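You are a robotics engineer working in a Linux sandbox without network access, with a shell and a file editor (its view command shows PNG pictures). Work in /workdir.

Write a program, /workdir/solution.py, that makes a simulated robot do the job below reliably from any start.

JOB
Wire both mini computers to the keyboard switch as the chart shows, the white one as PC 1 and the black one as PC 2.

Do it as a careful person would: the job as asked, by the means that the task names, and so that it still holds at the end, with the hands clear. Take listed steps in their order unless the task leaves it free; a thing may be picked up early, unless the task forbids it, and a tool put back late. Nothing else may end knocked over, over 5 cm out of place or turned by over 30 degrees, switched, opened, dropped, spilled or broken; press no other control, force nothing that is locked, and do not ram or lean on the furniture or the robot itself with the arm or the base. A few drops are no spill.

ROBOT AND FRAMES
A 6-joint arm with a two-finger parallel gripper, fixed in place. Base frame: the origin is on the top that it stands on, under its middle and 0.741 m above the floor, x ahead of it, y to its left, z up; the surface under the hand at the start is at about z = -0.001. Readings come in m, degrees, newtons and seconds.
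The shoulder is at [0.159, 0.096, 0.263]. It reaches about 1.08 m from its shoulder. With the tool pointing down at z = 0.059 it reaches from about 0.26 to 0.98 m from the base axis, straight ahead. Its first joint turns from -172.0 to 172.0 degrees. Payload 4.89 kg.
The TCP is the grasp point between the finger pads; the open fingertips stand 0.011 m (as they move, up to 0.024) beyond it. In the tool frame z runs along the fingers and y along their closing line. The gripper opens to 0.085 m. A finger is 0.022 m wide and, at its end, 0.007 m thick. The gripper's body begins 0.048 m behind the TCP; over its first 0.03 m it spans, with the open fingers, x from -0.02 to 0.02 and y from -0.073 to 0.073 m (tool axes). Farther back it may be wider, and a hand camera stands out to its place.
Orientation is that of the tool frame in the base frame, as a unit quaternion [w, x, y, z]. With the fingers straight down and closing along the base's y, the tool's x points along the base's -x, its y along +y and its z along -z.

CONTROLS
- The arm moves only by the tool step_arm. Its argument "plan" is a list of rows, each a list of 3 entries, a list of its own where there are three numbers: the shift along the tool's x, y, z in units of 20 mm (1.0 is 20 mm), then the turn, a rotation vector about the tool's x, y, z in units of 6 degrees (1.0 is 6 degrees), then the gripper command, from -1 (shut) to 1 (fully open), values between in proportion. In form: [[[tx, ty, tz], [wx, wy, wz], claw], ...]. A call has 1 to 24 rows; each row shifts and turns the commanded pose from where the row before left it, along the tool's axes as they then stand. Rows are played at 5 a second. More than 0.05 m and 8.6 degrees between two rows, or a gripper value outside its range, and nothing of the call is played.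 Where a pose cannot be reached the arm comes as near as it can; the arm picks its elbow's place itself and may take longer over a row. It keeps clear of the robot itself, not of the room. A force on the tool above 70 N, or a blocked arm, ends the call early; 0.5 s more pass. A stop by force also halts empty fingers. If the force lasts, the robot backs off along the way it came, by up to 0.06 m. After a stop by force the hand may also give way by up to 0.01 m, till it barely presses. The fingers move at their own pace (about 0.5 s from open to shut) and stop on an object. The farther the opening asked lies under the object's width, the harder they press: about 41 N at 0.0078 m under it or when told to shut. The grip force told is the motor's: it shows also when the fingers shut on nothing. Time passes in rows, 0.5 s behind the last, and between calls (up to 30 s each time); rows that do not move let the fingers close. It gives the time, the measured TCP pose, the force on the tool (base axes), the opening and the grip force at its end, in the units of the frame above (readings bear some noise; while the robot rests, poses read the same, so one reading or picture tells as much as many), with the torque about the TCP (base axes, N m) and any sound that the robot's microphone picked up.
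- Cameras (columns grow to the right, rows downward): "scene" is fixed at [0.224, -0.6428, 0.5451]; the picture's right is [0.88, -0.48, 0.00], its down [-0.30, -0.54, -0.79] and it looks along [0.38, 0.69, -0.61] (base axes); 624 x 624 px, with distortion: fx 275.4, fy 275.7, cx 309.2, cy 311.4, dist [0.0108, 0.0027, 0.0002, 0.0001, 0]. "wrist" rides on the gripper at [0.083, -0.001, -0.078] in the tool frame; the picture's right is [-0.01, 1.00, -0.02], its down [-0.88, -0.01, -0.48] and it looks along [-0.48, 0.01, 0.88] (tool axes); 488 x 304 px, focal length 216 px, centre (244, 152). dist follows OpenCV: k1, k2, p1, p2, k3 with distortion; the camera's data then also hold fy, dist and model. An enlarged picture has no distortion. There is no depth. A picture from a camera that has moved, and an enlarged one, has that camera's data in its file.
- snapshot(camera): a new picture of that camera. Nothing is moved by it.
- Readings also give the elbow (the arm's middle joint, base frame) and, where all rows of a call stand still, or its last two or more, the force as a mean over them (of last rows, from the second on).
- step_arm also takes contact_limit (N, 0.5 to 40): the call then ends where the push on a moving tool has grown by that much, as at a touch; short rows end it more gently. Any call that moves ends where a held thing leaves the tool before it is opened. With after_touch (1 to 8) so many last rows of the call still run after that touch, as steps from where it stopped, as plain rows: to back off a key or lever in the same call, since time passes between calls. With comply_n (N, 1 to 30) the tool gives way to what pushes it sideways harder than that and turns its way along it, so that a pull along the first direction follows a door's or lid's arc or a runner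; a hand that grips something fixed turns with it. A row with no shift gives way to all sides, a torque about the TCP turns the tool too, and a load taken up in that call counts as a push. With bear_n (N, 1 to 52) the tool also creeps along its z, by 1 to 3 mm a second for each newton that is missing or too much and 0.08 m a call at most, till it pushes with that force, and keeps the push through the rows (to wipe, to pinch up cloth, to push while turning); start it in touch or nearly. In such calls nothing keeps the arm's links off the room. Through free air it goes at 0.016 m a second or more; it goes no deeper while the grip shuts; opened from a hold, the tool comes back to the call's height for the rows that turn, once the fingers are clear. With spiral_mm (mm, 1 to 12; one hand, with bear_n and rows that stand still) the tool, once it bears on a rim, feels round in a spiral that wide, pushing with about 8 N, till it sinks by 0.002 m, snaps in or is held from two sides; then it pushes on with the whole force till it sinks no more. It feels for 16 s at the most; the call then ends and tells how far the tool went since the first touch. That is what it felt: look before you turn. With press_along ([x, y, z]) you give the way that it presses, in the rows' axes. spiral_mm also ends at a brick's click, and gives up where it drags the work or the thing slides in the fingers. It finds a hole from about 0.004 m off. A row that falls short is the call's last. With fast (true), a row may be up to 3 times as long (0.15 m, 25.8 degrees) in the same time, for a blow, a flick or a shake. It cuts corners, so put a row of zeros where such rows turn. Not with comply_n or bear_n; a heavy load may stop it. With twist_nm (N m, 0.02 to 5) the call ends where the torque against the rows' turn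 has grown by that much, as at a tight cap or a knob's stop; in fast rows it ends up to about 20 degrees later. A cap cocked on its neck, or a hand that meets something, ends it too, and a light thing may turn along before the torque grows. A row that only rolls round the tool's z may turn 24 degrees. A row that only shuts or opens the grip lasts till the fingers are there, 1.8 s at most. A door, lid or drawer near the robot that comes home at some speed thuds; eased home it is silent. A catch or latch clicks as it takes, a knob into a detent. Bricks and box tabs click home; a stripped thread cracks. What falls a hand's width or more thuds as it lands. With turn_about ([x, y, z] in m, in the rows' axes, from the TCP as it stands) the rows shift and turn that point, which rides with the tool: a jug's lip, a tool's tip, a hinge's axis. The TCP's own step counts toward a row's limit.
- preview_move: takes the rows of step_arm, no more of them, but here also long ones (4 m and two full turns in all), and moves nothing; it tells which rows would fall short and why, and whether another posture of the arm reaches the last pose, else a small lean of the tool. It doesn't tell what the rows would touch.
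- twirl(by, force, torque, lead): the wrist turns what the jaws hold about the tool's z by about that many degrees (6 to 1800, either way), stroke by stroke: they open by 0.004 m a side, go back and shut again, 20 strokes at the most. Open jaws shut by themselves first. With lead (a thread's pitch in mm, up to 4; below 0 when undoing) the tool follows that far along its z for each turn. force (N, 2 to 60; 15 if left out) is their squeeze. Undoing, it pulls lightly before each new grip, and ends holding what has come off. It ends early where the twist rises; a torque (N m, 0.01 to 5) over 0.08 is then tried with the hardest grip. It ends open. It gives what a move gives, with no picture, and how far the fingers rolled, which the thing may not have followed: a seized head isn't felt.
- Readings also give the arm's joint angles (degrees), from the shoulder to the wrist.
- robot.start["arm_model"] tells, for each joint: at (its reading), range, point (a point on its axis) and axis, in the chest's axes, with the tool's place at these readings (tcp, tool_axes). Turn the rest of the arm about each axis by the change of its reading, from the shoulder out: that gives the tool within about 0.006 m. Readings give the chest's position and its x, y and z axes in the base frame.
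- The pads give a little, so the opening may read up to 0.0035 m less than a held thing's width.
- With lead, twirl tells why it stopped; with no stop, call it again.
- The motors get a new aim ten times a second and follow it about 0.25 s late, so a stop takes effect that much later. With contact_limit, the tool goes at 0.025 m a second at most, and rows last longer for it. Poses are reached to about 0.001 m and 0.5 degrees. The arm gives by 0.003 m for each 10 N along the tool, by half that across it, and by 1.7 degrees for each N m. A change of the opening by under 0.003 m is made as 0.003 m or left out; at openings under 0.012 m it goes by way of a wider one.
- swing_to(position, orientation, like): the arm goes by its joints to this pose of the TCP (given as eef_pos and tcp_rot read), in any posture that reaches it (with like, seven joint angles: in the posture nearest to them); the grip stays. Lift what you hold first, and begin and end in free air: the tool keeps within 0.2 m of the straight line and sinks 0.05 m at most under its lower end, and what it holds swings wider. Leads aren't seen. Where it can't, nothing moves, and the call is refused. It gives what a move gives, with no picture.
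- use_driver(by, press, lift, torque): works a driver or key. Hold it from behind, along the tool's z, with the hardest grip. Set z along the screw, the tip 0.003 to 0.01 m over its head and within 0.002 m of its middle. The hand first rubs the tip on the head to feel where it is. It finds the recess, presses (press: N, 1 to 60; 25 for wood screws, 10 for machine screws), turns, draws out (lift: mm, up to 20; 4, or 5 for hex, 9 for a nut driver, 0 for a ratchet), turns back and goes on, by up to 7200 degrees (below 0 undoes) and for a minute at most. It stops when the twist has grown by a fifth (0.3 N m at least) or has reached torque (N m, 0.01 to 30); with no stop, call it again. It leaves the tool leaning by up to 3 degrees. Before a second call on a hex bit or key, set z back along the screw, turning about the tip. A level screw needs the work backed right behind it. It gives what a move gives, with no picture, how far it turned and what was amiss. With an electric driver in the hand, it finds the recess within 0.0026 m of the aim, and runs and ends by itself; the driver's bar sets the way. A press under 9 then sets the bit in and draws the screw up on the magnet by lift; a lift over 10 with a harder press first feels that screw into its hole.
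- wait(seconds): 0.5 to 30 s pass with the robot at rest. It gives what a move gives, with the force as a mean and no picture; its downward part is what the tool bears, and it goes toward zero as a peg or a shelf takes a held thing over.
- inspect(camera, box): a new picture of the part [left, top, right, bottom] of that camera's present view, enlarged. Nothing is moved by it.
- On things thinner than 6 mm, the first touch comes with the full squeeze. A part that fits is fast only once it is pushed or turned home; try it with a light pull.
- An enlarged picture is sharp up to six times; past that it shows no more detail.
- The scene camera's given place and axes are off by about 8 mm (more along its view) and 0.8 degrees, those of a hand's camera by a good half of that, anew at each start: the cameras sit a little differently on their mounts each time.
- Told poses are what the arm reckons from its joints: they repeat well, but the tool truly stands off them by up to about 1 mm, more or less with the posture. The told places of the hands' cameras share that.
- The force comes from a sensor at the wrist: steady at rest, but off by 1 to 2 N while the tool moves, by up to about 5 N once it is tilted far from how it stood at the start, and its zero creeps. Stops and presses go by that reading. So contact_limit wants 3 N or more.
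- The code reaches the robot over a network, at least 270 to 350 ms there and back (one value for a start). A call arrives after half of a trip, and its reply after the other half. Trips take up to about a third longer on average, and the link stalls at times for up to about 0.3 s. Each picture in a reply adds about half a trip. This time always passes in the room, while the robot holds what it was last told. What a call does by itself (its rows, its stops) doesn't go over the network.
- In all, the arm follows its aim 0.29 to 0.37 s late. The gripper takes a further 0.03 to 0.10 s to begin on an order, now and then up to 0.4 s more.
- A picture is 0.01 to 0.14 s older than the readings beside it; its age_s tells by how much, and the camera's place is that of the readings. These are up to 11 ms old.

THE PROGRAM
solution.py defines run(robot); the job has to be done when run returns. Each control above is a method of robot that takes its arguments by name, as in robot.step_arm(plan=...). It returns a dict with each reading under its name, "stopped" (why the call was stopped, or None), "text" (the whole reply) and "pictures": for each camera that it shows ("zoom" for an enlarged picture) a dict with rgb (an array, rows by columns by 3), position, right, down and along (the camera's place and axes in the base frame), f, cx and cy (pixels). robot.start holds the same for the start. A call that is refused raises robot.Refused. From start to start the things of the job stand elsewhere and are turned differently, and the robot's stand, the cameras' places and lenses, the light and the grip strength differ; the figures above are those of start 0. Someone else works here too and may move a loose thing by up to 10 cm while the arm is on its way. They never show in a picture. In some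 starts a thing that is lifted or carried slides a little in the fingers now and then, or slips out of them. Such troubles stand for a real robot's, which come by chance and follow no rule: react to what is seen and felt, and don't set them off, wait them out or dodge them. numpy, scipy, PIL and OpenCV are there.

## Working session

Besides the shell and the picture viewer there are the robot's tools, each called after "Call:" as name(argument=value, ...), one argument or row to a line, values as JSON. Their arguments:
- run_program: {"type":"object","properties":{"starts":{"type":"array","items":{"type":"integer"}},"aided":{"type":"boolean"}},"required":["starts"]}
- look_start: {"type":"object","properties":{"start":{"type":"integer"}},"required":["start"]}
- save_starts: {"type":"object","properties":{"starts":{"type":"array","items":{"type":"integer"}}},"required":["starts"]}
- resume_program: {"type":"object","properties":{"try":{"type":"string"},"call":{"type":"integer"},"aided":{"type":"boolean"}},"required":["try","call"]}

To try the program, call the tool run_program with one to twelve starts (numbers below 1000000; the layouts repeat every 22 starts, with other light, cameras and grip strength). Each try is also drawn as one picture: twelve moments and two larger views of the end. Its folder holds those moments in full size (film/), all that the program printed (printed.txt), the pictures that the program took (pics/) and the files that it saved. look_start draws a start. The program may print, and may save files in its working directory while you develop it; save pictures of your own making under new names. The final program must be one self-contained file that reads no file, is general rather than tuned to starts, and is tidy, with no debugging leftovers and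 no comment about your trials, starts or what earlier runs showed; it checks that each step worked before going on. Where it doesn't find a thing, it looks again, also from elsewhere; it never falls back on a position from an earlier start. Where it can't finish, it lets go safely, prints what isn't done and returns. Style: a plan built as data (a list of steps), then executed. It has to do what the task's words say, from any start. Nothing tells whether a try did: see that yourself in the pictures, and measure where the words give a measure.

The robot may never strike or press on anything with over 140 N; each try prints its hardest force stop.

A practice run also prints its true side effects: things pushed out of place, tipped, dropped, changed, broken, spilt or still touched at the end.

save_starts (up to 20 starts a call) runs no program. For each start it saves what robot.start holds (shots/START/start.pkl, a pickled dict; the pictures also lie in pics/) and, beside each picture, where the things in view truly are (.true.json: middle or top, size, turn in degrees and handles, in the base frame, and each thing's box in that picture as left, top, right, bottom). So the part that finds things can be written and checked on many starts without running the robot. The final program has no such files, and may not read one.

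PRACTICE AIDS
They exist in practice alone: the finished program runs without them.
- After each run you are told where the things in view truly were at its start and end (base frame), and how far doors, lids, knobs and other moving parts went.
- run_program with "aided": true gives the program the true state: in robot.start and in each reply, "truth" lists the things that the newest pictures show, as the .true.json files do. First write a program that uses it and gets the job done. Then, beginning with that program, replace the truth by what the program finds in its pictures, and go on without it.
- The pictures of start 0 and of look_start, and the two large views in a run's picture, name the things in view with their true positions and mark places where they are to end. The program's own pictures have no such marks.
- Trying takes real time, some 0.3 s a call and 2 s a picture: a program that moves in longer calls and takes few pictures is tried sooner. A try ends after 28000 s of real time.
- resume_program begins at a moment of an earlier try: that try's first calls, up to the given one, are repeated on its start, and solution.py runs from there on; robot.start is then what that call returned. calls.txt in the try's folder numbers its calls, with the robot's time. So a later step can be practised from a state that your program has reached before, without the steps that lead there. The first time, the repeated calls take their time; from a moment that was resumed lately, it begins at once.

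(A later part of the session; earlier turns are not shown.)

```bash
cd /workdir/dev && cat p6_job.py
```

```text
# -------------------------------------------------------------------- hand
# A hold is the tool's pose in the frame of the plug that it takes.

LEANS = (12, 18, 24, 28, 32, 36, 40, 45, 50)
LEAST_ROOM = 0.003
STAGING = (-0.07, 0, 0.02)
AIM_OFFSETS = ((0, 0), (0, 1.4), (0, -1.4), (1.8, 0), (-1.8, 0), (0, 2.8), (0, -2.8))
ENTERED = 0.0048
PROBING_FORCE = 16
GRIPPED_FORCE = 22
HOME_FORCE = 55


def tip_pose(frame, lean, opening, level):
    """The tool with its pads about a frame's origin and its lowest corner at a level."""
    axes = tool_axes(0, lean)
    pose = frame @ Pose((0.008 * axes[0, 2] - MM, 0, 0) - axes[:, 2] * FINGER_END, axes)
    half = np.array([FINGER_HALF_WIDTH, opening / 2 + FINGER_THICKNESS, 0])
    return pose.shifted(UP * (level - pose.out(box_corners(-half, half) + UP * FINGER_END)[:, 2].min()))


def plain_hold(plug, lean):
    """The hold on a plug that was taken as it lay flat on the table."""
    return tip_pose(Pose(np.zeros(3), np.eye(3)), lean, plug.size[1], -plug.size[2] / 2)


def diagonal_hold(plug, side, lean):
    """A hold on two opposite edges of a plug that stands free in a socket."""
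    axes = turn([side * (heading_of(plug.size[1:]) - 2), 0, 0]) @ tool_axes(0, lean)
    return Pose(-axes[:, 2] * (FINGER_END - 0.008), axes)


def pushing_hold(plug, roll, lean):
    """The fingertips' front corners on the back of the body, either side of the sleeve."""
    axes = turn([roll, 0, 0]) @ tool_axes(0, lean)
    back = (-plug.size[0] / 2, 0, -0.5 * MM)
    return Pose(back - axes @ (FINGER_HALF_WIDTH, 0, FINGER_END), axes)


class Hand:
    """Picks plugs up, carries them and pushes them into sockets."""

    def __init__(self, arm, camera, bench):
        self.arm, self.camera, self.bench = arm, camera, bench
        self.plug = None
        self.hold = None

    def reaches(self, pose, opening, approach=UP * 0.04):
        return all(self.arm.clearance(pose.shifted(shift), opening) > LEAST_ROOM
                   for shift in (0, approach))

    def reaches_socket(self, socket, hold):
        home = Plug.seated(self.bench, socket)
        return all(self.reaches(home.pose @ hold, home.size[1] + 0.009, home.pose.axes @ approach)
                   for approach in (STAGING, (-0.015, 0, 0), (-0.01, 0, 0.025)))

    def holds_for(self, socket):
        """The plain holds with which a plug can go into a socket, the most upright first."""
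        holds = (plain_hold(Plug.seated(self.bench, socket), lean) for lean in LEANS)
        return [hold for hold in holds if self.reaches_socket(socket, hold)]

    def move(self, goal, step=0.01, **options):
        if not self.arm.slide(goal, step, **options):
            raise Failed("the hand met something or lost its load")

    def grip_at(self, goal, opening, to_table):
        """Comes down on a pose and shuts the fingers.  If they are to reach the table, they
        feel for it first; gives how much higher than expected it is."""
        arm, rise = self.arm, 0
        arm.grip(opening)
        arm.travel(goal.shifted(UP * 0.04))
        heights = np.append(np.arange(35, 3, -4), np.arange(2, -4 if to_table else -0.1, -0.5)) * MM
        arm.follow([goal.shifted(UP * height) for height in heights], contact_limit=4)
        log('touch %.1f F%.1f' % ((arm.pose.place - goal.place)[2] / MM, arm.force[2]))  #DEV
        if (arm.pose.place - goal.place)[2] > 0.0025:
            raise Failed("something lay under a finger")
        if to_table:
            rise = (arm.pose.place - goal.place)[2] + FINGER_ADVANCE
            arm.slide(goal.shifted(UP * (rise + 0.7 * MM)))
        arm.grip(0)
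        return rise

    def pick(self, plug, goal, opening):
        """Takes a plug by its body and lifts it."""
        arm = self.arm
        rise = self.grip_at(goal, opening, to_table=True)
        arm.rest()
        log('grip rise %.1f F%.1f open %.1f (%.1f) %.0fN' % (rise / MM, arm.force[2], arm.opening / MM, plug.size[1] / MM, SPY.log[-1][2]['gripper_force']))  #DEV
        if not -0.0025 < arm.opening - plug.size[1] < 0.0012:
            raise Failed("the fingers did not close squarely on the plug")
        between = arm.pose.into(plug.pose.place + UP * rise) * (1, 0, 1)
        self.plug, self.hold = plug, Pose(between, goal.axes.T @ plug.pose.axes).inverse()
        if abs(self.look_in_hand() or 0) > 0.003:
            self.plug = None
            raise Failed("the plug was not where it had been seen")
        depth = -self.bench.frame.into(plug.pose.place)[1]
        away = -toward(self.bench.inward) * np.clip(0.05 - depth, 0, 0.015)
        self.move(arm.aim.shifted(UP * 0.05 + away))

    def look_in_hand(self):
        """Corrects the hold from a picture; gives by how much, or None if the plug is hidden."""
        plug = replace(self.plug, pose=self.arm.pose @ self.hold.inverse())
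        view = self.camera.picture(plug.surroundings(0.012))
        pose, share = fit_plug([view], plug, (0,), back_only=True)
        dev_hand(self, view, plug, pose, share)  #DEV
        if share < 0.6:
            return None
        self.hold = pose.inverse() @ self.arm.pose
        return plug.pose.into(pose.place)[0]

    def carry_to(self, socket):
        """Brings the held plug before a socket and checks that it sits as it was taken."""
        home = Plug.seated(self.bench, socket).pose
        self.arm.travel((home @ self.hold).shifted(home.axes @ STAGING), 0.02)
        self.arm.rest()
        shift = self.look_in_hand()
        if shift is None or abs(shift) > 0.001:
            raise Failed("the plug slid in the fingers")

    def push(self, home, inward, gap, limit):
        """Pushes toward a pose, giving way sideways, until it snaps or the force passes the
        limit for the gap that is left.  Returns whether it snapped, and that gap."""
        arm = self.arm
        arm.rest()
        arm.heard.clear()
        free, pushing, left = arm.force, 0, gap
        trace = ''  #DEV
        while not arm.snapped() and pushing < limit(left) and left > -0.004 and gap > -0.03:
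            gap -= 2 * MM
            goal = home.shifted(-inward * gap)
            if not arm.follow(arm.line(arm.aim, goal, 0.0011) + [goal] * 2):
                break
            force = arm.force - free
            pushing, left = -force @ inward, (home.place - arm.pose.place) @ inward
            home = home.shifted((force + pushing * inward) * 0.045 * MM)
            trace += ' %.1f/%.0f,%.0f,%.0f' % (left / MM, pushing, force @ np.cross(UP, inward), force[2])  #DEV
        log('push' + trace, arm.heard); self.centred = home  #DEV
        arm.slide(home.shifted(-inward * left), 0.003)
        return arm.snapped(), left

    def insert(self, socket):
        """Puts the held plug into a socket, feeling for the hole; tells whether it snapped."""
        self.carry_to(socket)
        home = Plug.seated(self.bench, socket).pose @ self.hold
        inward, gap = socket.pose.axes[:, 0], TONGUE + 0.002
        self.move(home.shifted(-inward * 0.02), 0.008)
        for offset in AIM_OFFSETS:
            aim = home.shifted(socket.pose.axes @ (0, *offset) * MM)
            self.move(aim.shifted(-inward * gap), 0.003)
            snapped, left = self.push(aim, inward, gap,
                                      lambda left: PROBING_FORCE if left > ENTERED else GRIPPED_FORCE)
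            log('  centred', np.round((self.centred.place - home.place) @ socket.pose.axes / MM, 1)[1:])  #DEV
            if snapped or left < ENTERED:
                self.release(self.arm.opening + 0.009)
                return snapped
            self.move(self.arm.aim.shifted(-inward * (gap + 0.004 - left)), 0.002)
        self.move(home.shifted(socket.pose.axes @ STAGING))
        raise Failed("the plug did not go in")

    def release(self, opening):
        """Opens the fingers a little and draws them off."""
        arm = self.arm
        arm.grip(opening)
        self.plug = None
        arm.slide(arm.aim.shifted(unit(UP - arm.aim.axes[:, 2]) * 0.03), 0.008)

    def take_from(self, socket, hold):
        """Draws the plug out of a socket with a new hold."""
        arm, plug = self.arm, Plug.seated(self.bench, socket)
        goal = plug.pose @ hold
        arm.grip(plug.size[1] + 0.014)
        arm.travel(goal.shifted(-goal.axes[:, 2] * 0.03))
        self.move(goal, 0.005, contact_limit=8)
        arm.grip(0)
        self.plug, self.hold = plug, plug.pose.inverse() @ arm.pose
        self.move(goal.shifted(plug.pose.axes @ (-0.022, 0, 0)), 0.0015)
        self.move(goal.shifted(plug.pose.axes @ STAGING))
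        arm.rest()
        self.look_in_hand()

    def press_home(self, socket):
        """Pushes on the back of a plug that is in its socket; tells whether it snapped."""
        arm, plug = self.arm, Plug.seated(self.bench, socket)
        inward, gap = socket.pose.axes[:, 0], TONGUE + 0.001
        holds = (pushing_hold(plug, roll, lean)
                 for roll in (0, 10, -10, 20, -20, 30, -30) for lean in (25, 32, 40, 50))
        hold = next((hold for hold in holds if self.reaches_socket(socket, hold)), None)
        if hold is None:
            raise Failed("the back of the plug cannot be reached")
        behind = (plug.pose @ hold).shifted(-inward * gap)
        arm.grip(0.02)
        arm.travel(behind.shifted(UP * 0.025))
        self.move(behind, 0.005, contact_limit=8)
        arm.grip(0.009)
        snapped, _ = self.push(plug.pose @ hold, inward, gap, lambda left: HOME_FORCE)
        arm.slide(arm.aim.shifted(-inward * 0.004), 0.002)
        self.release(0.02)
        return snapped

    def put_down(self, goal):
        self.arm.travel(goal.shifted(UP * 0.03), 0.015)
        self.arm.slide(goal, 0.004, contact_limit=4)
        self.release(self.arm.opening + 0.012)


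# ------------------------------------------------------------------ wiring

CONNECTIONS = ({"the white computer", "PC 1"}, {"the black computer", "PC 2"})
LEAD_AREA = ((-0.5, -0.38, 0), (0.55, 0.04, 0))
WORK_AREA = ((-0.32, -0.26, -1), (0.42, -0.06, 1))
OVERVIEWS = ((0.02, 0, 0.55), (-0.1, 15, 0.55), (0.15, -12, 0.55), (0.02, 25, 0.6))
FINGER_GAPS = (0.006, 0.004, 0.0025)
OVER_CORDS = 0.005
SLACK = 0.06


def footprints(width, opening):
    """The ground that the fingers cover as they close on a thing."""
    return strips(-0.012, 0.012, width / 2 + 0.003, opening / 2 + FINGER_THICKNESS + MM)


class Wiring:
    """Keeps track of the leads and carries out the steps of the plan."""

    def __init__(self, arm, camera, bench):
        self.arm, self.camera, self.bench = arm, camera, bench
        self.hand = Hand(arm, camera, bench)
        self.partner = {a: b for a, b in itertools.permutations(bench.sockets, 2)
                        if a.colour == b.colour and {a.device, b.device} in CONNECTIONS}
        self.seated = {}
        self.home = set()
        self.overview = None
        self.closeup = None
        self.fumbles = 0

    def note_seated(self, socket):
        plug = self.seated[socket] = Plug.seated(self.bench, socket)
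        self.arm.obstacles[socket] = (plug.pose, -plug.size / 2 - (SLEEVE, 0, 0), plug.size / 2)

    def note_empty(self, socket):
        self.seated.pop(socket, None)
        self.arm.obstacles.pop(socket, None)
        self.home.discard(socket)

    def may_pair(self, plug, mate):
        if plug.socket and (mate.socket or self.partner[plug.socket] in self.seated):
            return self.partner[plug.socket] is mate.socket
        return True

    def survey(self, colour):
        """Finds the four plugs of a colour and their cords, from elsewhere if need be."""
        bench = self.bench
        seated = [plug for plug in self.seated.values() if plug.colour == colour]
        halves = [box_corners((left, -0.35, 0), (right, 0.02, 0))
                  for left, right in ((LEAD_AREA[0][0], 0.05), (0, LEAD_AREA[1][0]))]
        for along, slant, distance in OVERVIEWS:
            self.camera.face(bench.frame.out((along, -0.16, 0)), bench.inward, slant, distance)
            self.arm.grip(FULL_OPENING)
            views = [self.camera.picture(bench.frame.out(half)) for half in halves]
            self.overview = TableMap(bench, views, LEAD_AREA, 1.5 * MM)
            plugs = (seated + self.overview.loose_plugs(colour, seated))[:4]
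            if len(plugs) == 4:
                self.overview.pair_up(plugs, self.may_pair)
                dev_survey(self, plugs)  #DEV
                return plugs
            dev_survey(self, plugs)  #DEV
        raise Failed(f"a {colour} plug was not found")

    def plug_for(self, socket, plugs):
        """The far end of the lead in the partner socket; else, of the free lead on the
        socket's side, the end that leaves its loop uncrossed."""
        partner = self.partner[socket]
        if partner in self.seated:
            return self.seated[partner].mate
        right = self.bench.frame.axes[:, 0]
        side = self.bench.frame.into(socket.pose.place)[0]
        plug = max((plug for plug in plugs if not plug.socket and not plug.mate.socket),
                   key=lambda plug: side * (plug.pose.place + plug.mate.pose.place) @ right)
        anticlockwise = np.cross(plug.cord, np.roll(plug.cord, -1, axis=0))[:, 2].sum() > 0
        on_left = (partner.pose.place - socket.pose.place) @ right > 0
        return plug if anticlockwise == on_left else plug.mate

    def look_closely(self, plug):
        """Measures a loose plug's place and tilt, from beside it and from above."""
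        bench, camera, place = self.bench, self.camera, plug.pose.place
        heading = bench.inward + np.clip(wrap(plug.pose.heading - bench.inward), -60, 60)
        right, inward, _ = bench.frame.axes.T
        aside = toward(heading + 90) * 0.13
        aside *= np.sign(aside @ (right * np.sign(0.2 - bench.frame.into(place)[0]) - 8 * inward))
        views = []
        for shift in (aside, 0):
            camera.face(place + shift, heading, 0, 0.2, sight=24)
            views.append(camera.picture(plug.surroundings(0.03)))
        middle = bench.frame.into(place)
        self.closeup = TableMap(bench, views[1:], (middle - 0.06, middle + 0.06), MM)
        seated = [other for other in self.seated.values() if other.colour == plug.colour]
        seen = next((seen for seen in self.closeup.loose_plugs(plug.colour, seated)
                     if np.linalg.norm(seen.pose.place - place) < 0.014), None)
        if seen is None:
            raise Failed("the plug has been moved")
        plug.size = seen.size
        plug.pose, _ = fit_plug(views[1:], seen, (0, 1, 5))
        tilted, share = fit_plug(views, plug, range(6))
        dev_close(self, plug, seen, tilted, share)  #DEV
        if share > 0.6 and (tilted.axes[2, 2] < np.cos(np.radians(2))
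                            or tilted.place[2] > plug.pose.place[2] + 1.5 * MM):
            plug.pose = tilted

    def openings(self, frame, width, layer, table_map):
        """The openings, widest first, at which the fingers fit beside a thing."""
        return [width + 2 * gap for gap in FINGER_GAPS
                if table_map.read(layer, frame.out(footprints(width, width + 2 * gap))).max() < 0.9]

    def grasp_for(self, plug, socket):
        """Tool pose and opening that take a plug as it lies so that it can go into a socket."""
        if plug.pose.axes[2, 2] < np.cos(np.radians(18)):
            return None
        for opening in self.openings(plug.pose, plug.size[1], self.closeup.taken, self.closeup):
            for lean in LEANS:
                goal = tip_pose(plug.pose, lean, opening, self.bench.table)
                if self.hand.reaches(goal, opening) and (
                        plug.on_edge or self.hand.reaches_socket(socket, plug.pose.inverse() @ goal)):
                    log('lean', lean, 'gap %.1f' % ((opening - plug.size[1]) * 500))  #DEV
                    return goal, opening
        return None

    def suits(self, spot, plug, socket):
        """Whether a plug could lie at a pose and be taken from there to a socket."""
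        return (box_distance(self.bench.frame.into(spot.place), *WORK_AREA) < 0
                and not (plug.mate.socket
                         and np.linalg.norm(spot.place - plug.mate.tail) > CORD_LENGTH - SLACK)
                and any(self.hand.reaches((spot @ hold).shifted(-UP * 2 * MM), 0.04)
                        for hold in self.hand.holds_for(socket)))

    def free_spots(self, plug, socket):
        """Poses on the open table for a plug, the roomiest and nearest first."""
        room, spots = self.overview.room_for(plug), []
        for back, aside in itertools.product(np.arange(0.07, 0.25, 0.015), np.arange(-0.3, 0.3, 0.015)):
            place = np.append(socket.pose.out((-back, aside, 0))[:2], self.bench.table + plug.size[2] / 2)
            spot = Pose(place, socket.pose.axes)
            body, *cord = self.overview.read(room, spot.out([(-0.02 * i, 0, 0) for i in range(5)]))
            way = np.linalg.norm(place - plug.pose.place) + np.linalg.norm(place - socket.pose.place)
            spots.append((0.05 * way - min(body, 0.035) - 0.5 * min(*cord, 0.012), spot))
        spots.sort(key=lambda pair: pair[0])
        return (spot for _, spot in spots if self.suits(spot, plug, socket))

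    def set_aside(self, plug, socket, hold):
        """Lays the held plug flat on the open table; one that is on edge is tipped over."""
        rolls, lift = ((45, -45), 0.008) if plug.on_edge else ((0,), 0.0015)
        for spot in self.free_spots(plug, socket):
            for roll in rolls:
                goal = spot @ Pose(UP * lift, turn([roll, 0, 0])) @ hold
                if self.hand.reaches(goal, self.arm.opening + 0.012):
                    log('aside', np.round(self.bench.frame.into(spot.place)[:2], 3))  #DEV
                    return self.hand.put_down(goal)
        raise Failed("there is no free spot for the plug")

    def handles(self, plug):
        """Places at which a lead can be gripped to move its plug, from the plug outward.  Each
        is its distance along the lead, its frame, the openings that fit and the fingers' level."""
        table, close = self.bench.table, self.closeup
        level = Pose(plug.pose.place, level_axes(plug.pose.heading))
        top = level.out(strips(-0.012, 0.012, 0, plug.size[1] / 2 - 0.003))
        if self.fumbles < 3 and close.read(close.solid[plug.colour], top).min() > 0.5:
            yield 0, level, self.openings(level, plug.size[1], close.bulky, close), table + OVER_CORDS
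        behind = plug.size[0] / 2 + FINGER_HALF_WIDTH + 0.002
        sleeve = level.shifted(-level.axes[:, 0] * behind)
        if self.fumbles < 4:
            yield behind, sleeve, self.openings(sleeve, 0.008, close.taken, close), table
        for index in range(3 + 3 * max(self.fumbles - 4, 0), int(0.6 * len(plug.cord))):
            frame = Pose(plug.cord[index], level_axes(heading_of(plug.cord[index - 1] - plug.cord[index + 1])))
            yield (behind + index * CORD_STEP, frame,
                   self.openings(frame, 0.009, self.overview.taken, self.overview), table)

    def drag_ends(self, plug, socket, along, frame):
        """Where a point of the cord could be drawn to so that the plug follows into the open."""
        room, ends = self.overview.room_for(plug), []
        leash = (plug.pose.place - frame.place) * (1, 1, 0)
        for swing, way in itertools.product(range(-60, 61, 20), (0.03, 0.05, 0.07, 0.1, 0.13)):
            axes = level_axes(heading_of(leash) + swing)
            spot = Pose(plug.pose.place - axes[:, 0] * way, axes)
            end = Pose(spot.out((-along, 0, 0)), axes)
            cost = 0.06 * way + 5e-5 * abs(swing) - min(self.overview.read(room, [spot.place])[0], 0.035)
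            taut = plug.mate.socket and np.linalg.norm(end.place - plug.mate.tail) > CORD_LENGTH - along - SLACK / 2
            if not taut and self.bench.frame.into(end.place)[1] > LEAD_AREA[0][1]:
                ends.append((cost, spot, end))
        ends.sort(key=lambda option: option[0])
        return (end for _, spot, end in ends if self.suits(spot, plug, socket))

    def free_up(self, plug, socket):
        """Moves a plug that cannot be taken as it lies to the open table."""
        hand, arm = self.hand, self.arm
        for along, frame, openings, level in self.handles(plug):
            for opening, lean, facing in itertools.product(openings, (0, 15), (0, 180)):
                goal = tip_pose(frame @ Pose(np.zeros(3), level_axes(facing)), lean, opening, level)
                if not hand.reaches(goal, opening):
                    continue
                stiff = along < 0.04
                ends = [frame.shifted(-frame.axes[:, 0] * along)] if stiff else self.drag_ends(plug, socket, along, frame)
                ends = ((end @ frame.inverse() @ goal).shifted(UP * 0.012) for end in ends)
                end = next((end for end in ends if hand.reaches(end, opening)), None)
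                if end is None:
                    continue
                log('free up', round(along, 3), lean, facing, np.round(self.bench.frame.into([goal.place, end.place])[:, :2].ravel(), 3))  #DEV
                hand.grip_at(goal, opening, to_table=level <= self.bench.table)
                if arm.opening < MM:
                    raise Failed("the fingers missed the lead")
                hand.move(goal.shifted(UP * 0.012), 0.005)
                hand.move(end, 0.005, contact_limit=7)
                if stiff:
                    hand.move(end.shifted(UP * 0.025))
                    level_pose = Pose(plug.pose.place, level_axes(plug.pose.heading))
                    return self.set_aside(plug, socket, level_pose.inverse() @ goal)
                arm.slide(end.shifted(-UP * 0.009), 0.004, contact_limit=4)
                return hand.release(0.018)
        raise Failed("the plug cannot be freed")

    def fetch(self, socket, first):
        """Ends with the right plug for a socket in the hand, held so that it can go into first."""
        for _ in range(4):
            plug = self.plug_for(socket, self.survey(socket.colour))
            self.look_closely(plug)
            grasp = self.grasp_for(plug, first) if self.fumbles < 2 else None
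            try:
                if grasp is None:
                    self.free_up(plug, first)
                else:
                    self.hand.pick(plug, *grasp)
            except Failed:
                self.fumbles += 1
                raise
            self.fumbles = 0
            if grasp is not None and plug.on_edge:
                self.set_aside(plug, first, self.hand.hold)
            elif grasp is not None:
                return plug
        raise Failed("the plug could not be brought into the open")

    def way_round(self, socket):
        """For a socket that the upright hand cannot reach: a free socket in which the plug
        can be taken anew, and the rolled hold for that."""
        spare = [other for other in self.bench.sockets if other.colour == socket.colour
                 and other not in self.seated and self.hand.holds_for(other)]
        spare.sort(key=lambda other: np.linalg.norm(other.pose.place - socket.pose.place))
        for other, lean, side in itertools.product(spare, LEANS[1:], (1, -1)):
            hold = diagonal_hold(Plug.seated(self.bench, socket), side, lean)
            if self.hand.reaches_socket(socket, hold) and self.hand.reaches_socket(other, hold):
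                return other, hold
        raise Failed("the hand cannot reach the socket")

    def plug_in(self, socket):
        """Step: brings the right plug into a socket."""
        hand = self.hand
        if socket in self.seated:
            return
        first, hold = (socket, None) if hand.holds_for(socket) else self.way_round(socket)
        plug = self.fetch(socket, first)
        try:
            snapped = hand.insert(first)
            if hold is not None:
                hand.take_from(first, hold)
                snapped = hand.insert(socket)
        except Failed:
            if hand.plug is not None and self.arm.opening > MM:
                self.set_aside(plug, first, hand.hold)
            raise
        self.note_seated(socket)
        if snapped:
            self.home.add(socket)

    def gap_at(self, socket):
        """How far the plug in a socket stands off the front, or None if there is none."""
        plug = Plug.seated(self.bench, socket)
        for swing, slant in ((0, 8), (25, 25)):
            self.camera.face(plug.pose.place, self.bench.inward + swing, slant, 0.19)
            view = self.camera.picture(plug.surroundings(0.015))
            pose, share = fit_plug([view], plug, (0, 1, 5))
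            log('gap', np.round(plug.pose.into(pose.place) / MM, 1)[:2], round(share, 2), dev_truth(plug.pose))  #DEV
            if share > 0.5:
                return -plug.pose.into(pose.place)[0]
        return None

    def confirm(self, socket):
        """Step: makes sure that the plug in a socket is fully home."""
        gap = self.gap_at(socket)
        if gap is None:
            self.note_empty(socket)
            raise Failed("the socket is empty")
        if socket in self.home and gap < 0.0015:
            return
        self.note_empty(socket)
        try:
            snapped = self.hand.press_home(socket)
        finally:
            self.note_seated(socket)
        gap = self.gap_at(socket)
        if gap is None or gap > (0.0015 if snapped else 0.0008):
            raise Failed("the plug is not fully home")
        self.home.add(socket)

    def connect(self, socket):
        self.plug_in(socket)
        self.confirm(socket)


# -------------------------------------------------------------------- plan

TRIES = 4
ROUNDS = 3


@dataclass
class Step:
    action: str
    socket: Socket


def build_plan(wiring):
    """Awkward sockets come first, then those whose plugs lie where later cords would cover them."""
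    bench, order = wiring.bench, {}
    for colour in PLUG_BODIES:
        plugs = wiring.survey(colour)
        for socket in bench.sockets:
            if socket.colour == colour:
                depth = -bench.frame.into(wiring.plug_for(socket, plugs).pose.place)[1]
                order[socket] = bool(wiring.hand.holds_for(socket)), depth
    return [Step("connect", socket) for socket in sorted(order, key=order.get)]


def let_go(arm):
    """Opens the fingers and lifts the hand off whatever it was at."""
    arm.slide(arm.pose)
    arm.grip(max(arm.opening + 0.008, 0.02))
    arm.slide(arm.aim.shifted(UP * np.clip(0.13 - arm.aim.place[2], 0, 0.1)), 0.008)


def execute(plan, wiring):
    for step in plan:
        for _ in range(TRIES):
            try:
                log('==', step.action, step.socket)  #DEV
                getattr(wiring, step.action)(step.socket)
                break
            except Failed as reason:
                print(f"{step.socket}: {reason}")
                log('!!', reason)  #DEV
                let_go(wiring.arm)


def run(robot):
    arm = Arm(robot)
    camera = HandCamera(robot, arm)
    bench = find_switch(robot, arm, camera)
    BenchSurvey(arm, camera, bench).run()
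    dev_bench(bench, camera)  #DEV
    wiring = Wiring(arm, camera, bench)
    plan = build_plan(wiring)
    for _ in range(ROUNDS):
        execute([step for step in plan if step.socket not in wiring.home], wiring)
    let_go(arm)
    for socket in bench.sockets:
        if socket not in wiring.home:
            print(f"Not done: {socket}")
    dev_end(wiring)  #DEV
```

```bash
cd /workdir/dev && cat p3_camera.py p5_leads.py shim.py off.py mk.sh mont.py
```

```text
# ------------------------------------------------------------------ camera

SIGHT_ANGLE = 17.0


class View:
    """A picture and the camera that took it.  The mount error (shift, rotation
    vector) is shared by all views of a camera and improves with calibration."""

    def __init__(self, picture, mount_error=np.zeros(6)):
        self.rgb = np.asarray(picture["rgb"], np.float32)
        axes = np.column_stack([picture[name] for name in ("right", "down", "along")])
        self.told = Pose(np.array(picture["position"]), Rotation.from_matrix(axes).as_matrix())
        self.focal = picture["f"]
        self.middle = np.array([picture["cx"], picture["cy"]]) - 0.5
        self.size = np.array(self.rgb.shape[1::-1])
        self.mount_error = mount_error

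    @property
    def camera(self):
        return self.told @ Pose(self.mount_error[:3], turn(self.mount_error[3:]))

    def project(self, points):
        seen = self.camera.into(points)
        return self.middle + self.focal * seen[..., :2] / np.maximum(seen[..., 2:], 1e-3)

    def on_level(self, pixels, height):
        """Where the rays through the pixels meet a level plane."""
        camera = self.camera
        flat = (pixels - self.middle) / self.focal
        rays = np.column_stack([flat, np.ones(len(flat))]) @ camera.axes.T
        return camera.place + rays * (height - camera.place[2]) / np.minimum(rays[:, 2:], -1e-3)

    def shows(self, points):
        pixels = self.project(points)
        return np.all((pixels >= 0) & (pixels <= self.size - 1), axis=-1)

    def sample(self, image, points):
        """Values of an image of this view at a grid of points in space."""
        pixels = self.project(points).astype(np.float32)
        return cv2.remap(image, pixels[..., 0], pixels[..., 1], cv2.INTER_LINEAR)

    def grey(self):
        return self.rgb @ np.float32([0.3, 0.59, 0.11])

    def tint(self, colour):
        """How strongly each pixel has a colour, once the light's cast is taken out."""
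        sparse = self.rgb[::3, ::3].reshape(-1, 3) + 1
        level = sparse.mean(1, keepdims=True)
        lit = level[:, 0] >= np.median(level)
        red, green, blue = np.moveaxis(self.rgb / np.median((sparse / level)[lit], axis=0), 2, 0)
        excess = {"red": red - green - np.maximum(green - blue, 0),
                  "blue": blue - red,
                  "orange": np.minimum(red, 1.25 * green) - blue}[colour]
        return excess / (red + green + blue + 20)


def plane_grid(middle, right, down, width, height, pitch):
    """Points of a picture that is laid flat on a plane."""
    across, along = (np.arange(-round(size / pitch / 2), round(size / pitch / 2) + 1) * pitch
                     for size in (width, height))
    return middle + across[None, :, None] * right + along[:, None, None] * down


def best_match(image, template):
    """Correlation and (row, column) of the template's middle where it fits best."""
    _, score, _, (column, row) = cv2.minMaxLoc(
        cv2.matchTemplate(image, template, cv2.TM_CCOEFF_NORMED))
    return score, (row + template.shape[0] // 2, column + template.shape[1] // 2)


class HandCamera:
    def __init__(self, robot, arm):
        self.robot = robot
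        self.arm = arm
        self.mount_error = np.zeros(6)
        self.finder = View(robot.start["pictures"]["wrist"], self.mount_error)
        self.mount = arm.pose.inverse() @ self.finder.told

    def viewpoint(self, target, heading, slant, distance, sight=SIGHT_ANGLE):
        """Tool pose that sees the target past the fingers, slant degrees off the vertical."""
        axes = tool_axes(heading, slant + sight)
        place = target - distance * tool_axes(heading, slant)[:, 2]
        return Pose(place - axes @ self.mount.place, axes)

    def face(self, target, heading, slant, distance, sight=SIGHT_ANGLE):
        """Goes to the free viewpoint that is most like the one asked for."""
        changes = itertools.product((0, 15, -15, 30, -30, 50, -50, 80, -80),
                                    (0, 10, -10, 20, -20), (0, 0.03, 0.06, 0.1, 0.16))
        for swing, tilt, back in sorted(changes, key=lambda c: abs(c[0]) + 2 * abs(c[1]) + 400 * c[2]):
            pose = self.viewpoint(target, heading + swing, slant + tilt, distance + back, sight)
            if self.arm.clearance(pose) > 0.015 and self.arm.route(pose, 0.035):
                self.arm.travel(pose)
                self.arm.rest()
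                return
        raise Failed("no free viewpoint")

    def picture(self, points=None):
        """The whole view, or the part of it that holds the points, enlarged."""
        size = self.finder.size
        low, high = np.zeros(2), size
        if points is not None:
            self.finder.told = self.arm.pose @ self.mount
            pixels = self.finder.project(points)
            half = size / 2 * np.clip((np.ptp(pixels, axis=0) / size).max(), 1 / 6, 1)
            middle = np.clip((pixels.min(0) + pixels.max(0)) / 2, half, size - half)
            low, high = middle - half, middle + half
        reply = self.robot.inspect(camera="wrist", box=[int(round(edge)) for edge in (*low, *high)])
        return View(reply["pictures"]["zoom"], self.mount_error)


# ------------------------------------------------------------------- leads
# A plug's frame lies in the middle of its body, with x toward its metal tongue.

PLUG_BODIES = {"red": (30, 21, 12), "blue": (28, 17, 10)}
PLUG_ROUNDING = 0.0014
TONGUE = 0.0085
SLEEVE = 0.01
CORD_LENGTH = 0.4
CORD_STEP = 0.008


@dataclass(eq=False)
class Plug:
    colour: str
    size: np.ndarray
    pose: Pose
    socket: Socket = None
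    mate: object = None
    cord: np.ndarray = None

    @classmethod
    def seated(cls, bench, socket):
        size = np.array(PLUG_BODIES[socket.colour]) * bench.scale * MM
        pose = Pose(socket.pose.out((-size[0] / 2, 0, 0)), socket.pose.axes)
        return cls(socket.colour, size, pose, socket)

    @property
    def tail(self):
        return self.pose.out((-self.size[0] / 2 - SLEEVE, 0, 0))

    @property
    def on_edge(self):
        return self.size[2] > self.size[1]

    def surroundings(self, margin):
        half = (self.size / 2 + margin) * (1, 1, 0)
        return self.pose.out(box_corners(-half, half))


def lead_tint(view, bench, colour):
    """The view's tint without the cases, whose glossy fronts mirror the plugs."""
    tint = view.tint(colour)
    for case in bench.cases():
        corners = view.project(bench.frame.out(box_corners(*case)))
        cv2.fillConvexPoly(tint, cv2.convexHull(np.int32(np.clip(corners, -2e4, 2e4))), 0)
    return tint


def strips(back, front, near, far):
    """Points on two level strips that mirror each other about the x axis."""
    along, across = (np.linspace(a, b, int(abs(b - a) / (2 * MM)) + 2)
                     for a, b in ((back, front), (near, far)))
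    return np.array(list(itertools.product(along, np.append(across, -across), [0.0])))


def plug_pattern(size):
    """Weighted groups of points: where a plug shows its colour and where it does not."""
    end, side = size[:2] / 2
    return ((strips(-end + MM, end - MM, MM, side - MM), 1.0),
            (strips(-end - 14 * MM, -end - 2 * MM, 0, MM), 0.4),
            (strips(-end, end, side + 2 * MM, side + 3 * MM), -0.6),
            (strips(end + 2 * MM, end + 6 * MM, MM, side / 2), -0.5),
            (strips(-end - 12 * MM, -end - 4 * MM, 6 * MM, 7 * MM), -0.3))


class TableMap:
    """The leads' colours, laid flat from pictures taken at one viewpoint."""

    def __init__(self, bench, views, area, pitch):
        self.bench, self.pitch, self.eye = bench, pitch, views[0].camera.place
        low, high = np.array(area)
        right, inward, _ = bench.frame.axes.T
        middle = bench.frame.out((low + high) / 2 * (1, 1, 0) + UP * 5 * MM)
        self.grid = plane_grid(middle, right, inward, *(high - low)[:2], pitch)
        self.frame = Pose(self.grid[0, 0], bench.frame.axes)
        self.solid, self.faint = {}, {}
        for colour in PLUG_BODIES:
            tints = [view.sample(lead_tint(view, bench, colour), self.grid) for view in views]
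            layer = cv2.GaussianBlur(np.max(tints, axis=0), (0, 0), 0.6)
            layer /= max(self.blurred(layer, 0.009).max(), 0.2)
            self.solid[colour] = np.clip((layer - 0.25) / 0.4, 0, 1)
            self.faint[colour] = np.clip((layer - 0.12) / 0.25, 0, 1)
        self.taken = np.float32(np.max(list(self.solid.values()), axis=0) > 0.3)
        disc = cv2.getStructuringElement(cv2.MORPH_ELLIPSE, (round(0.011 / pitch),) * 2)
        self.bulky = cv2.morphologyEx(self.taken, cv2.MORPH_OPEN, disc)

    def blurred(self, layer, width):
        return cv2.blur(layer, (round(width / self.pitch) | 1,) * 2)

    def read(self, layer, points):
        cells = np.moveaxis(self.frame.into(points)[..., 1::-1], -1, 0) / self.pitch
        return ndimage.map_coordinates(layer, cells, order=1)

    def room_for(self, plug):
        """A layer of distances to the leads, but for the plug and the cord that moves with it."""
        taken = self.taken.copy()
        for points, width in ((plug.surroundings(0), 0.016), (plug.cord[:12], 0.009)):
            cells = np.int32(np.round(self.frame.into(points)[:, :2] / self.pitch))
            cv2.polylines(taken, [cells], False, 0, round(width / self.pitch))
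        return ndimage.distance_transform_edt(taken == 0) * self.pitch

    def flattened(self, points):
        """Where points above the table appear in the map."""
        rays = points - self.eye
        return self.eye + rays * (self.frame.place[2] - self.eye[2]) / rays[..., 2:]

    def loose_plugs(self, colour, seated):
        """The plugs that lie on the table, flat or on edge, the plainest first."""
        layer = self.solid[colour]
        places = self.grid[self.blurred(layer, 0.01) > 0.5]
        for plug in seated:
            places = places[np.linalg.norm(places - self.flattened(plug.pose.place), axis=1) > 0.02]
        flat = np.array(PLUG_BODIES[colour]) * self.bench.scale * MM
        choices, scores = [], []
        for size, doubt in ((flat, 0), (flat[[0, 2, 1]], 0.15)):
            pattern = plug_pattern(size)
            for axes in map(level_axes, range(0, 360, 8)):
                choices.append((size, axes))
                scores.append(sum(weight * self.read(layer, places[:, None] + points @ axes.T).mean(1)
                                  for points, weight in pattern) - doubt)
        scores, plugs = np.array(scores), []
        while scores.size and scores.max() > 0.75:
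            choice, index = np.unravel_index(scores.argmax(), scores.shape)
            size, axes = choices[choice]
            pose = Pose(np.append(places[index, :2], self.bench.table + size[2] / 2), axes)
            plugs.append(Plug(colour, size, pose))
            plugs[-1].score = scores.max()  #DEV
            reach = size / 2 + (0.012, 0.005, 1)
            scores[:, box_distance(pose.into(places), -reach, reach) < 0] = 0
        return plugs

    def trace(self, plug, others):
        """Follows the cord from a plug; gives the cost and path of reaching each other plug."""
        bends = np.radians([-28, -15, -6, 0, 6, 15, 28])
        paths = self.flattened(plug.tail)[None, None]
        angles, costs = np.radians([plug.pose.heading + 180]), np.zeros(1)
        arrivals = {other: (np.inf, None) for other in others}
        for length in np.arange(CORD_STEP, 1.25 * CORD_LENGTH, CORD_STEP):
            parents = np.repeat(np.arange(len(costs)), len(bends))
            angles = (angles[:, None] + bends).ravel()
            ways = np.column_stack([np.cos(angles), np.sin(angles), np.zeros(len(angles))])
            places = paths[parents, -1] + ways * CORD_STEP
            costs = (costs[:, None] + 2 * bends ** 2).ravel() + 1
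            costs -= self.read(self.faint[plug.colour], places)
            order = np.argsort(costs)
            cells = np.round(np.column_stack([places[:, :2] / 0.004, angles / 0.3]))[order]
            kept = order[np.sort(np.unique(cells, axis=0, return_index=True)[1])[:400]]
            paths = np.concatenate([paths[parents[kept]], places[kept, None]], axis=1)
            angles, costs, ways = angles[kept], costs[kept], ways[kept]
            for other in others:
                misses = np.linalg.norm(paths[:, -1] - self.flattened(other.tail), axis=1)
                totals = (costs + misses / 0.005 + 3 * (1 - ways @ other.pose.axes[:, 0])
                          + ((length - CORD_LENGTH) / 0.03) ** 2)
                if totals.min() < arrivals[other][0]:
                    arrivals[other] = totals.min(), paths[totals.argmin()]
        return arrivals

    def pair_up(self, plugs, may_pair):
        """Tells each of the four plugs of a colour its mate and the course of its cord."""
        ways = {plug: self.trace(plug, set(plugs) - {plug}) for plug in plugs}
        pairings = [list(zip(order, order[::-1])) for order in itertools.permutations(plugs)]
        pairings = [pairs for pairs in pairings if all(may_pair(*pair) for pair in pairs)]
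        for plug, mate in min(pairings, key=lambda pairs: sum(ways[a][b][0] for a, b in pairs)):
            plug.mate, plug.cord = mate, ways[plug][mate][1]
            plug.costs = (ways[plug][mate][0], min(w[0] for o, w in ways[plug].items() if o is not mate))  #DEV


def find_outline(view, tint, pose, corners, reach):
    """Points on a box that make its outline in a view.  With each: the outward step in pixels
    per metre, and the pixel near it at which the tint ends (NaN where it does not)."""
    pixels = view.project(pose.out(corners))
    per_metre = view.focal / np.linalg.norm(pose.place - view.camera.place)
    hull = cv2.convexHull(np.float32(pixels), returnPoints=False).ravel()
    points, normals = [], []
    for first, second in zip(hull, np.roll(hull, -1)):
        across, down = pixels[second] - pixels[first]
        count = int(np.hypot(across, down) / per_metre / (0.5 * MM))
        points += list(np.linspace(corners[first], corners[second], count))
        normals += [(down, -across)] * count
    points, normals = np.array(points), unit(np.array(normals)) * per_metre
    steps = PLUG_ROUNDING + np.arange(-reach - 0.6, reach + 0.6, 0.1) * MM
    lines = view.project(pose.out(points))[:, None] + steps[:, None] * normals[:, None]
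    profiles = ndimage.map_coordinates(tint, lines.T[::-1], order=1, mode="nearest").T
    falls = profiles[:, :-8] + profiles[:, 2:-6] - profiles[:, 6:-2] - profiles[:, 8:]
    edges = lines[np.arange(len(lines)), falls.argmax(1) + 4]
    edges[falls.max(1) < max(0.4 * np.median(profiles.max(1)), 0.06)] = np.nan
    return points, normals, edges


def fit_plug(views, plug, freedom, back_only=False):
    """Fits a plug's outline to views by the chosen ones of its x, y, z, roll, pitch and yaw.

    Returns the pose and the share of the outline that lies on an edge of the plug's colour."""
    tints = [cv2.GaussianBlur(view.tint(plug.colour), (0, 0), 1.0) for view in views]
    corners = box_corners(PLUG_ROUNDING - plug.size / 2, plug.size / 2 - PLUG_ROUNDING)
    pose = plug.pose

    def moved(values):
        change = values @ np.eye(6)[list(freedom)]
        return pose @ Pose(change[:3] * MM, turn(change[3:]))

    def misses(values):
        parts = []
        for view, (points, normals, edges) in zip(views, outlines):
            offsets = np.sum((edges - view.project(moved(values).out(points))) * normals, axis=1)
            beside_sleeve = (points[:, 0] <= corners[0, 0]) & (np.abs(points[:, 1]) > 4 * MM)
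            parts.append((offsets / np.sum(normals ** 2, axis=1))[beside_sleeve | (not back_only)])
        return (np.concatenate(parts) - PLUG_ROUNDING) / MM

    for reach in (7, 4, 2, 1.2):
        outlines = [find_outline(*pair, pose, corners, reach) for pair in zip(views, tints)]
        fit = optimize.least_squares(lambda values: np.append(np.nan_to_num(misses(values)), 0.05 * values),
                                     np.zeros(len(freedom)), loss="cauchy", f_scale=reach / 6)
        share = np.mean(np.abs(misses(fit.x)) < 0.8)
        pose = moved(fit.x)
    return pose, share



# ---- development only
import pickle, time, traceback
class Spy:
    def __init__(s, robot):
        s._r=robot; s.start=robot.start; s.Refused=robot.Refused; s.log=[('start',{},robot.start)]; s.truth=robot.start.get('truth'); s.time=0
    def __getattr__(s, name):
        f=getattr(s._r,name)
        def call(**kw):
            if s.time>LIMIT: raise SystemError('dev time limit')
            o=f(**kw); s.log.append((name,kw,o)); s.time=o.get('time',s.time)
            if o.get('truth'): s.truth=o['truth']
            if o.get('stopped') and 'contact_limit' not in kw: log('stopped:',o['stopped'][:90],o.get('force'))
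            if o.get('heard') and o['heard']!='snap': log('heard:',o['heard'])
            return o
        return call
LIMIT=2000
np.set_printoptions(suppress=True,linewidth=200)
def log(*a): print('[%d %.0f]'%(len(SPY.log)-1,SPY.time),*a,file=OUT,flush=True)
def dev_truth(pose):
    ts=[t for t in SPY.log[-1][2].get('truth') or [] if 'plug' in t['name']]
    if not ts: return ''
    t=min(ts,key=lambda t:np.linalg.norm(t['centre']-pose.place))
    return 'T%s y%.0f t%s'%(np.round(pose.into(t['centre'])*1000,1),wrap(t.get('yaw',0)+90-pose.heading),t.get('tilt'))
def dev_bench(b,c):
    log('bench',np.round(b.frame.place,4),round(b.frame.heading,2),round(b.scale,4),np.round(c.mount_error*[1e3,1e3,1e3,1,1,1],2))
    pickle.dump((b.frame.place,b.frame.axes,b.scale,b.middles,[(s.device,s.colour,s.pose.place,s.pose.axes) for s in b.sockets],c.mount_error),open('bench.pkl','wb'))
def dev_survey(w,plugs):
    m=w.overview; im=np.ascontiguousarray(np.dstack([m.solid['blue']+m.faint['blue'],m.solid['blue'],m.solid['red']+m.faint['red']])*127).astype(np.uint8)
    for p in plugs:
        if p.cord is not None and len(plugs)==4: cv2.polylines(im,[np.int32(m.frame.into(p.cord)[:,:2]/m.pitch)],False,(0,255,0))
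    cv2.imwrite('map%03d.png'%(len(SPY.log)-1),im[::-1])
    log('survey',' '.join(('S' if p.socket else '%.2f'%p.score)+'E'*int(p.on_edge)+('(%.0f/%.0f)'%p.costs if len(plugs)==4 else '') for p in plugs))
def dev_close(w,plug,seen,tilted,share):
    log('close',np.round(w.bench.frame.into(plug.pose.place)[:2],3),round(wrap(plug.pose.heading-w.bench.inward)),'%.2f %.2f'%(seen.score,share),'dz %.1f'%((tilted.place-plug.pose.place)[2]*1000),np.round(turn_between(plug.pose.axes,tilted.axes),1),dev_truth(plug.pose))
def dev_hand(h,view,plug,pose,share):
    log('hand %.2f %.2f'%(plug.pose.into(pose.place)[0]*1000,share),dev_truth(plug.pose))
def dev_end(w):
    for c in PLUG_BODIES: w.survey(c)
    log('END',len(w.home))
_run=run
def run(robot):
    global SPY,OUT
    OUT=open('out.txt','w')
    SPY=Spy(robot); t=time.time(); c=time.process_time()
    try: _run(SPY)
    except Exception: traceback.print_exc(file=__import__('sys').stdout)
    pickle.dump(SPY.log,open('log.pkl','wb')); print('real %.0f cpu %.0f'%(time.time()-t,time.process_time()-c))
import pickle, sys
sys.path.insert(0,'/workdir/dev')
from sol import *
from mont import mont
np.set_printoptions(suppress=True,linewidth=200,precision=4)
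def load(s):
    d='/workdir/runs/%s_start%d/'%('011' if s in (5,6,8) else '007',s)
    log=pickle.load(open(d+'log.pkl','rb')); place,axes,scale,pts,me=pickle.load(open(d+'bench.pkl','rb'))
    b=Bench(Pose(place,axes),scale); on=BenchSurvey.SIDES==0; b.fit(BenchSurvey.NOMINAL[on],pts[on])
    for i,p in enumerate(pts[6:]): b.sockets.append(Socket(['the white computer','PC 1','PC 2','the black computer'][i//2],['red','blue'][i%2],Pose(p,level_axes(b.inward))))
    ins=[o for n,k,o in log if n=='inspect'][-5:]
    views=[View(o['pictures']['zoom'],me) for o in ins]
    tr={}
    for o in [log[0][2]]+ins:
        for t in o['truth']:
            if 'plug' in t['name']: tr[tuple(np.round(t['centre'],2))]=t
    return b,views,list(tr.values()),log
def loadrun(name):
    d='/workdir/runs/%s/'%name
    log=pickle.load(open(d+'log.pkl','rb')); place,axes,scale,mid,socks,me=pickle.load(open(d+'bench.pkl','rb'))
    b=Bench(Pose(place,axes),scale,mid,[Socket(a,c,Pose(p,x)) for a,c,p,x in socks])
    return b,log,lambda i:View(log[i][2]['pictures']['zoom'],me)
def pose_at(log,i):
    while 'eef_pos' not in log[i][2]: i-=1
    o=log[i][2]; w,x,y,z=o['tcp_rot']; return Pose(np.array(o['eef_pos']),Rotation.from_quat([x,y,z,w]).as_matrix())
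def show(log,*idx):
    for i in idx:
        n,k,o=log[i]; print(i,n,len(k.get('plan',[])),{a:b for a,b in k.items() if a!='plan'},[o.get(a) for a in ('stopped','time','eef_pos','force','opening','gripper_force','heard')])
#!/bin/bash
cd /workdir/dev
cat p1_base.py p2_arm.py p3_camera.py p4_devices.py p5_leads.py p6_job.py > sol.py
if [ "$1" = final ]; then grep -v '#DEV' sol.py > ../solution.py; else cat sol.py shim.py > ../solution.py; fi
python3 -c "import ast;ast.parse(open('/workdir/solution.py').read())" && python3 -c "import sol" && wc -l ../solution.py
import sys, numpy as np
from PIL import Image, ImageDraw
def mont(ims, cols, out='/tmp/a.png', scale=1, labels=None):
    ims=[Image.open(i).convert('RGB') if isinstance(i,str) else Image.fromarray(np.clip(i,0,255).astype(np.uint8)).convert('RGB') for i in ims]
    ims=[i.resize((int(i.width*scale),int(i.height*scale)),Image.LANCZOS) for i in ims]
    w=max(i.width for i in ims);h=max(i.height for i in ims)
    W=Image.new('RGB',(w*cols,h*((len(ims)+cols-1)//cols)))
    for k,i in enumerate(ims):
        if labels: ImageDraw.Draw(i).text((2,2),str(labels[k]),fill=(255,255,0))
        W.paste(i,((k%cols)*w,(k//cols)*h))
    W.save(out)
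if __name__=='__main__':
    mont(sys.argv[3:],int(sys.argv[1]),scale=float(sys.argv[2]))
```

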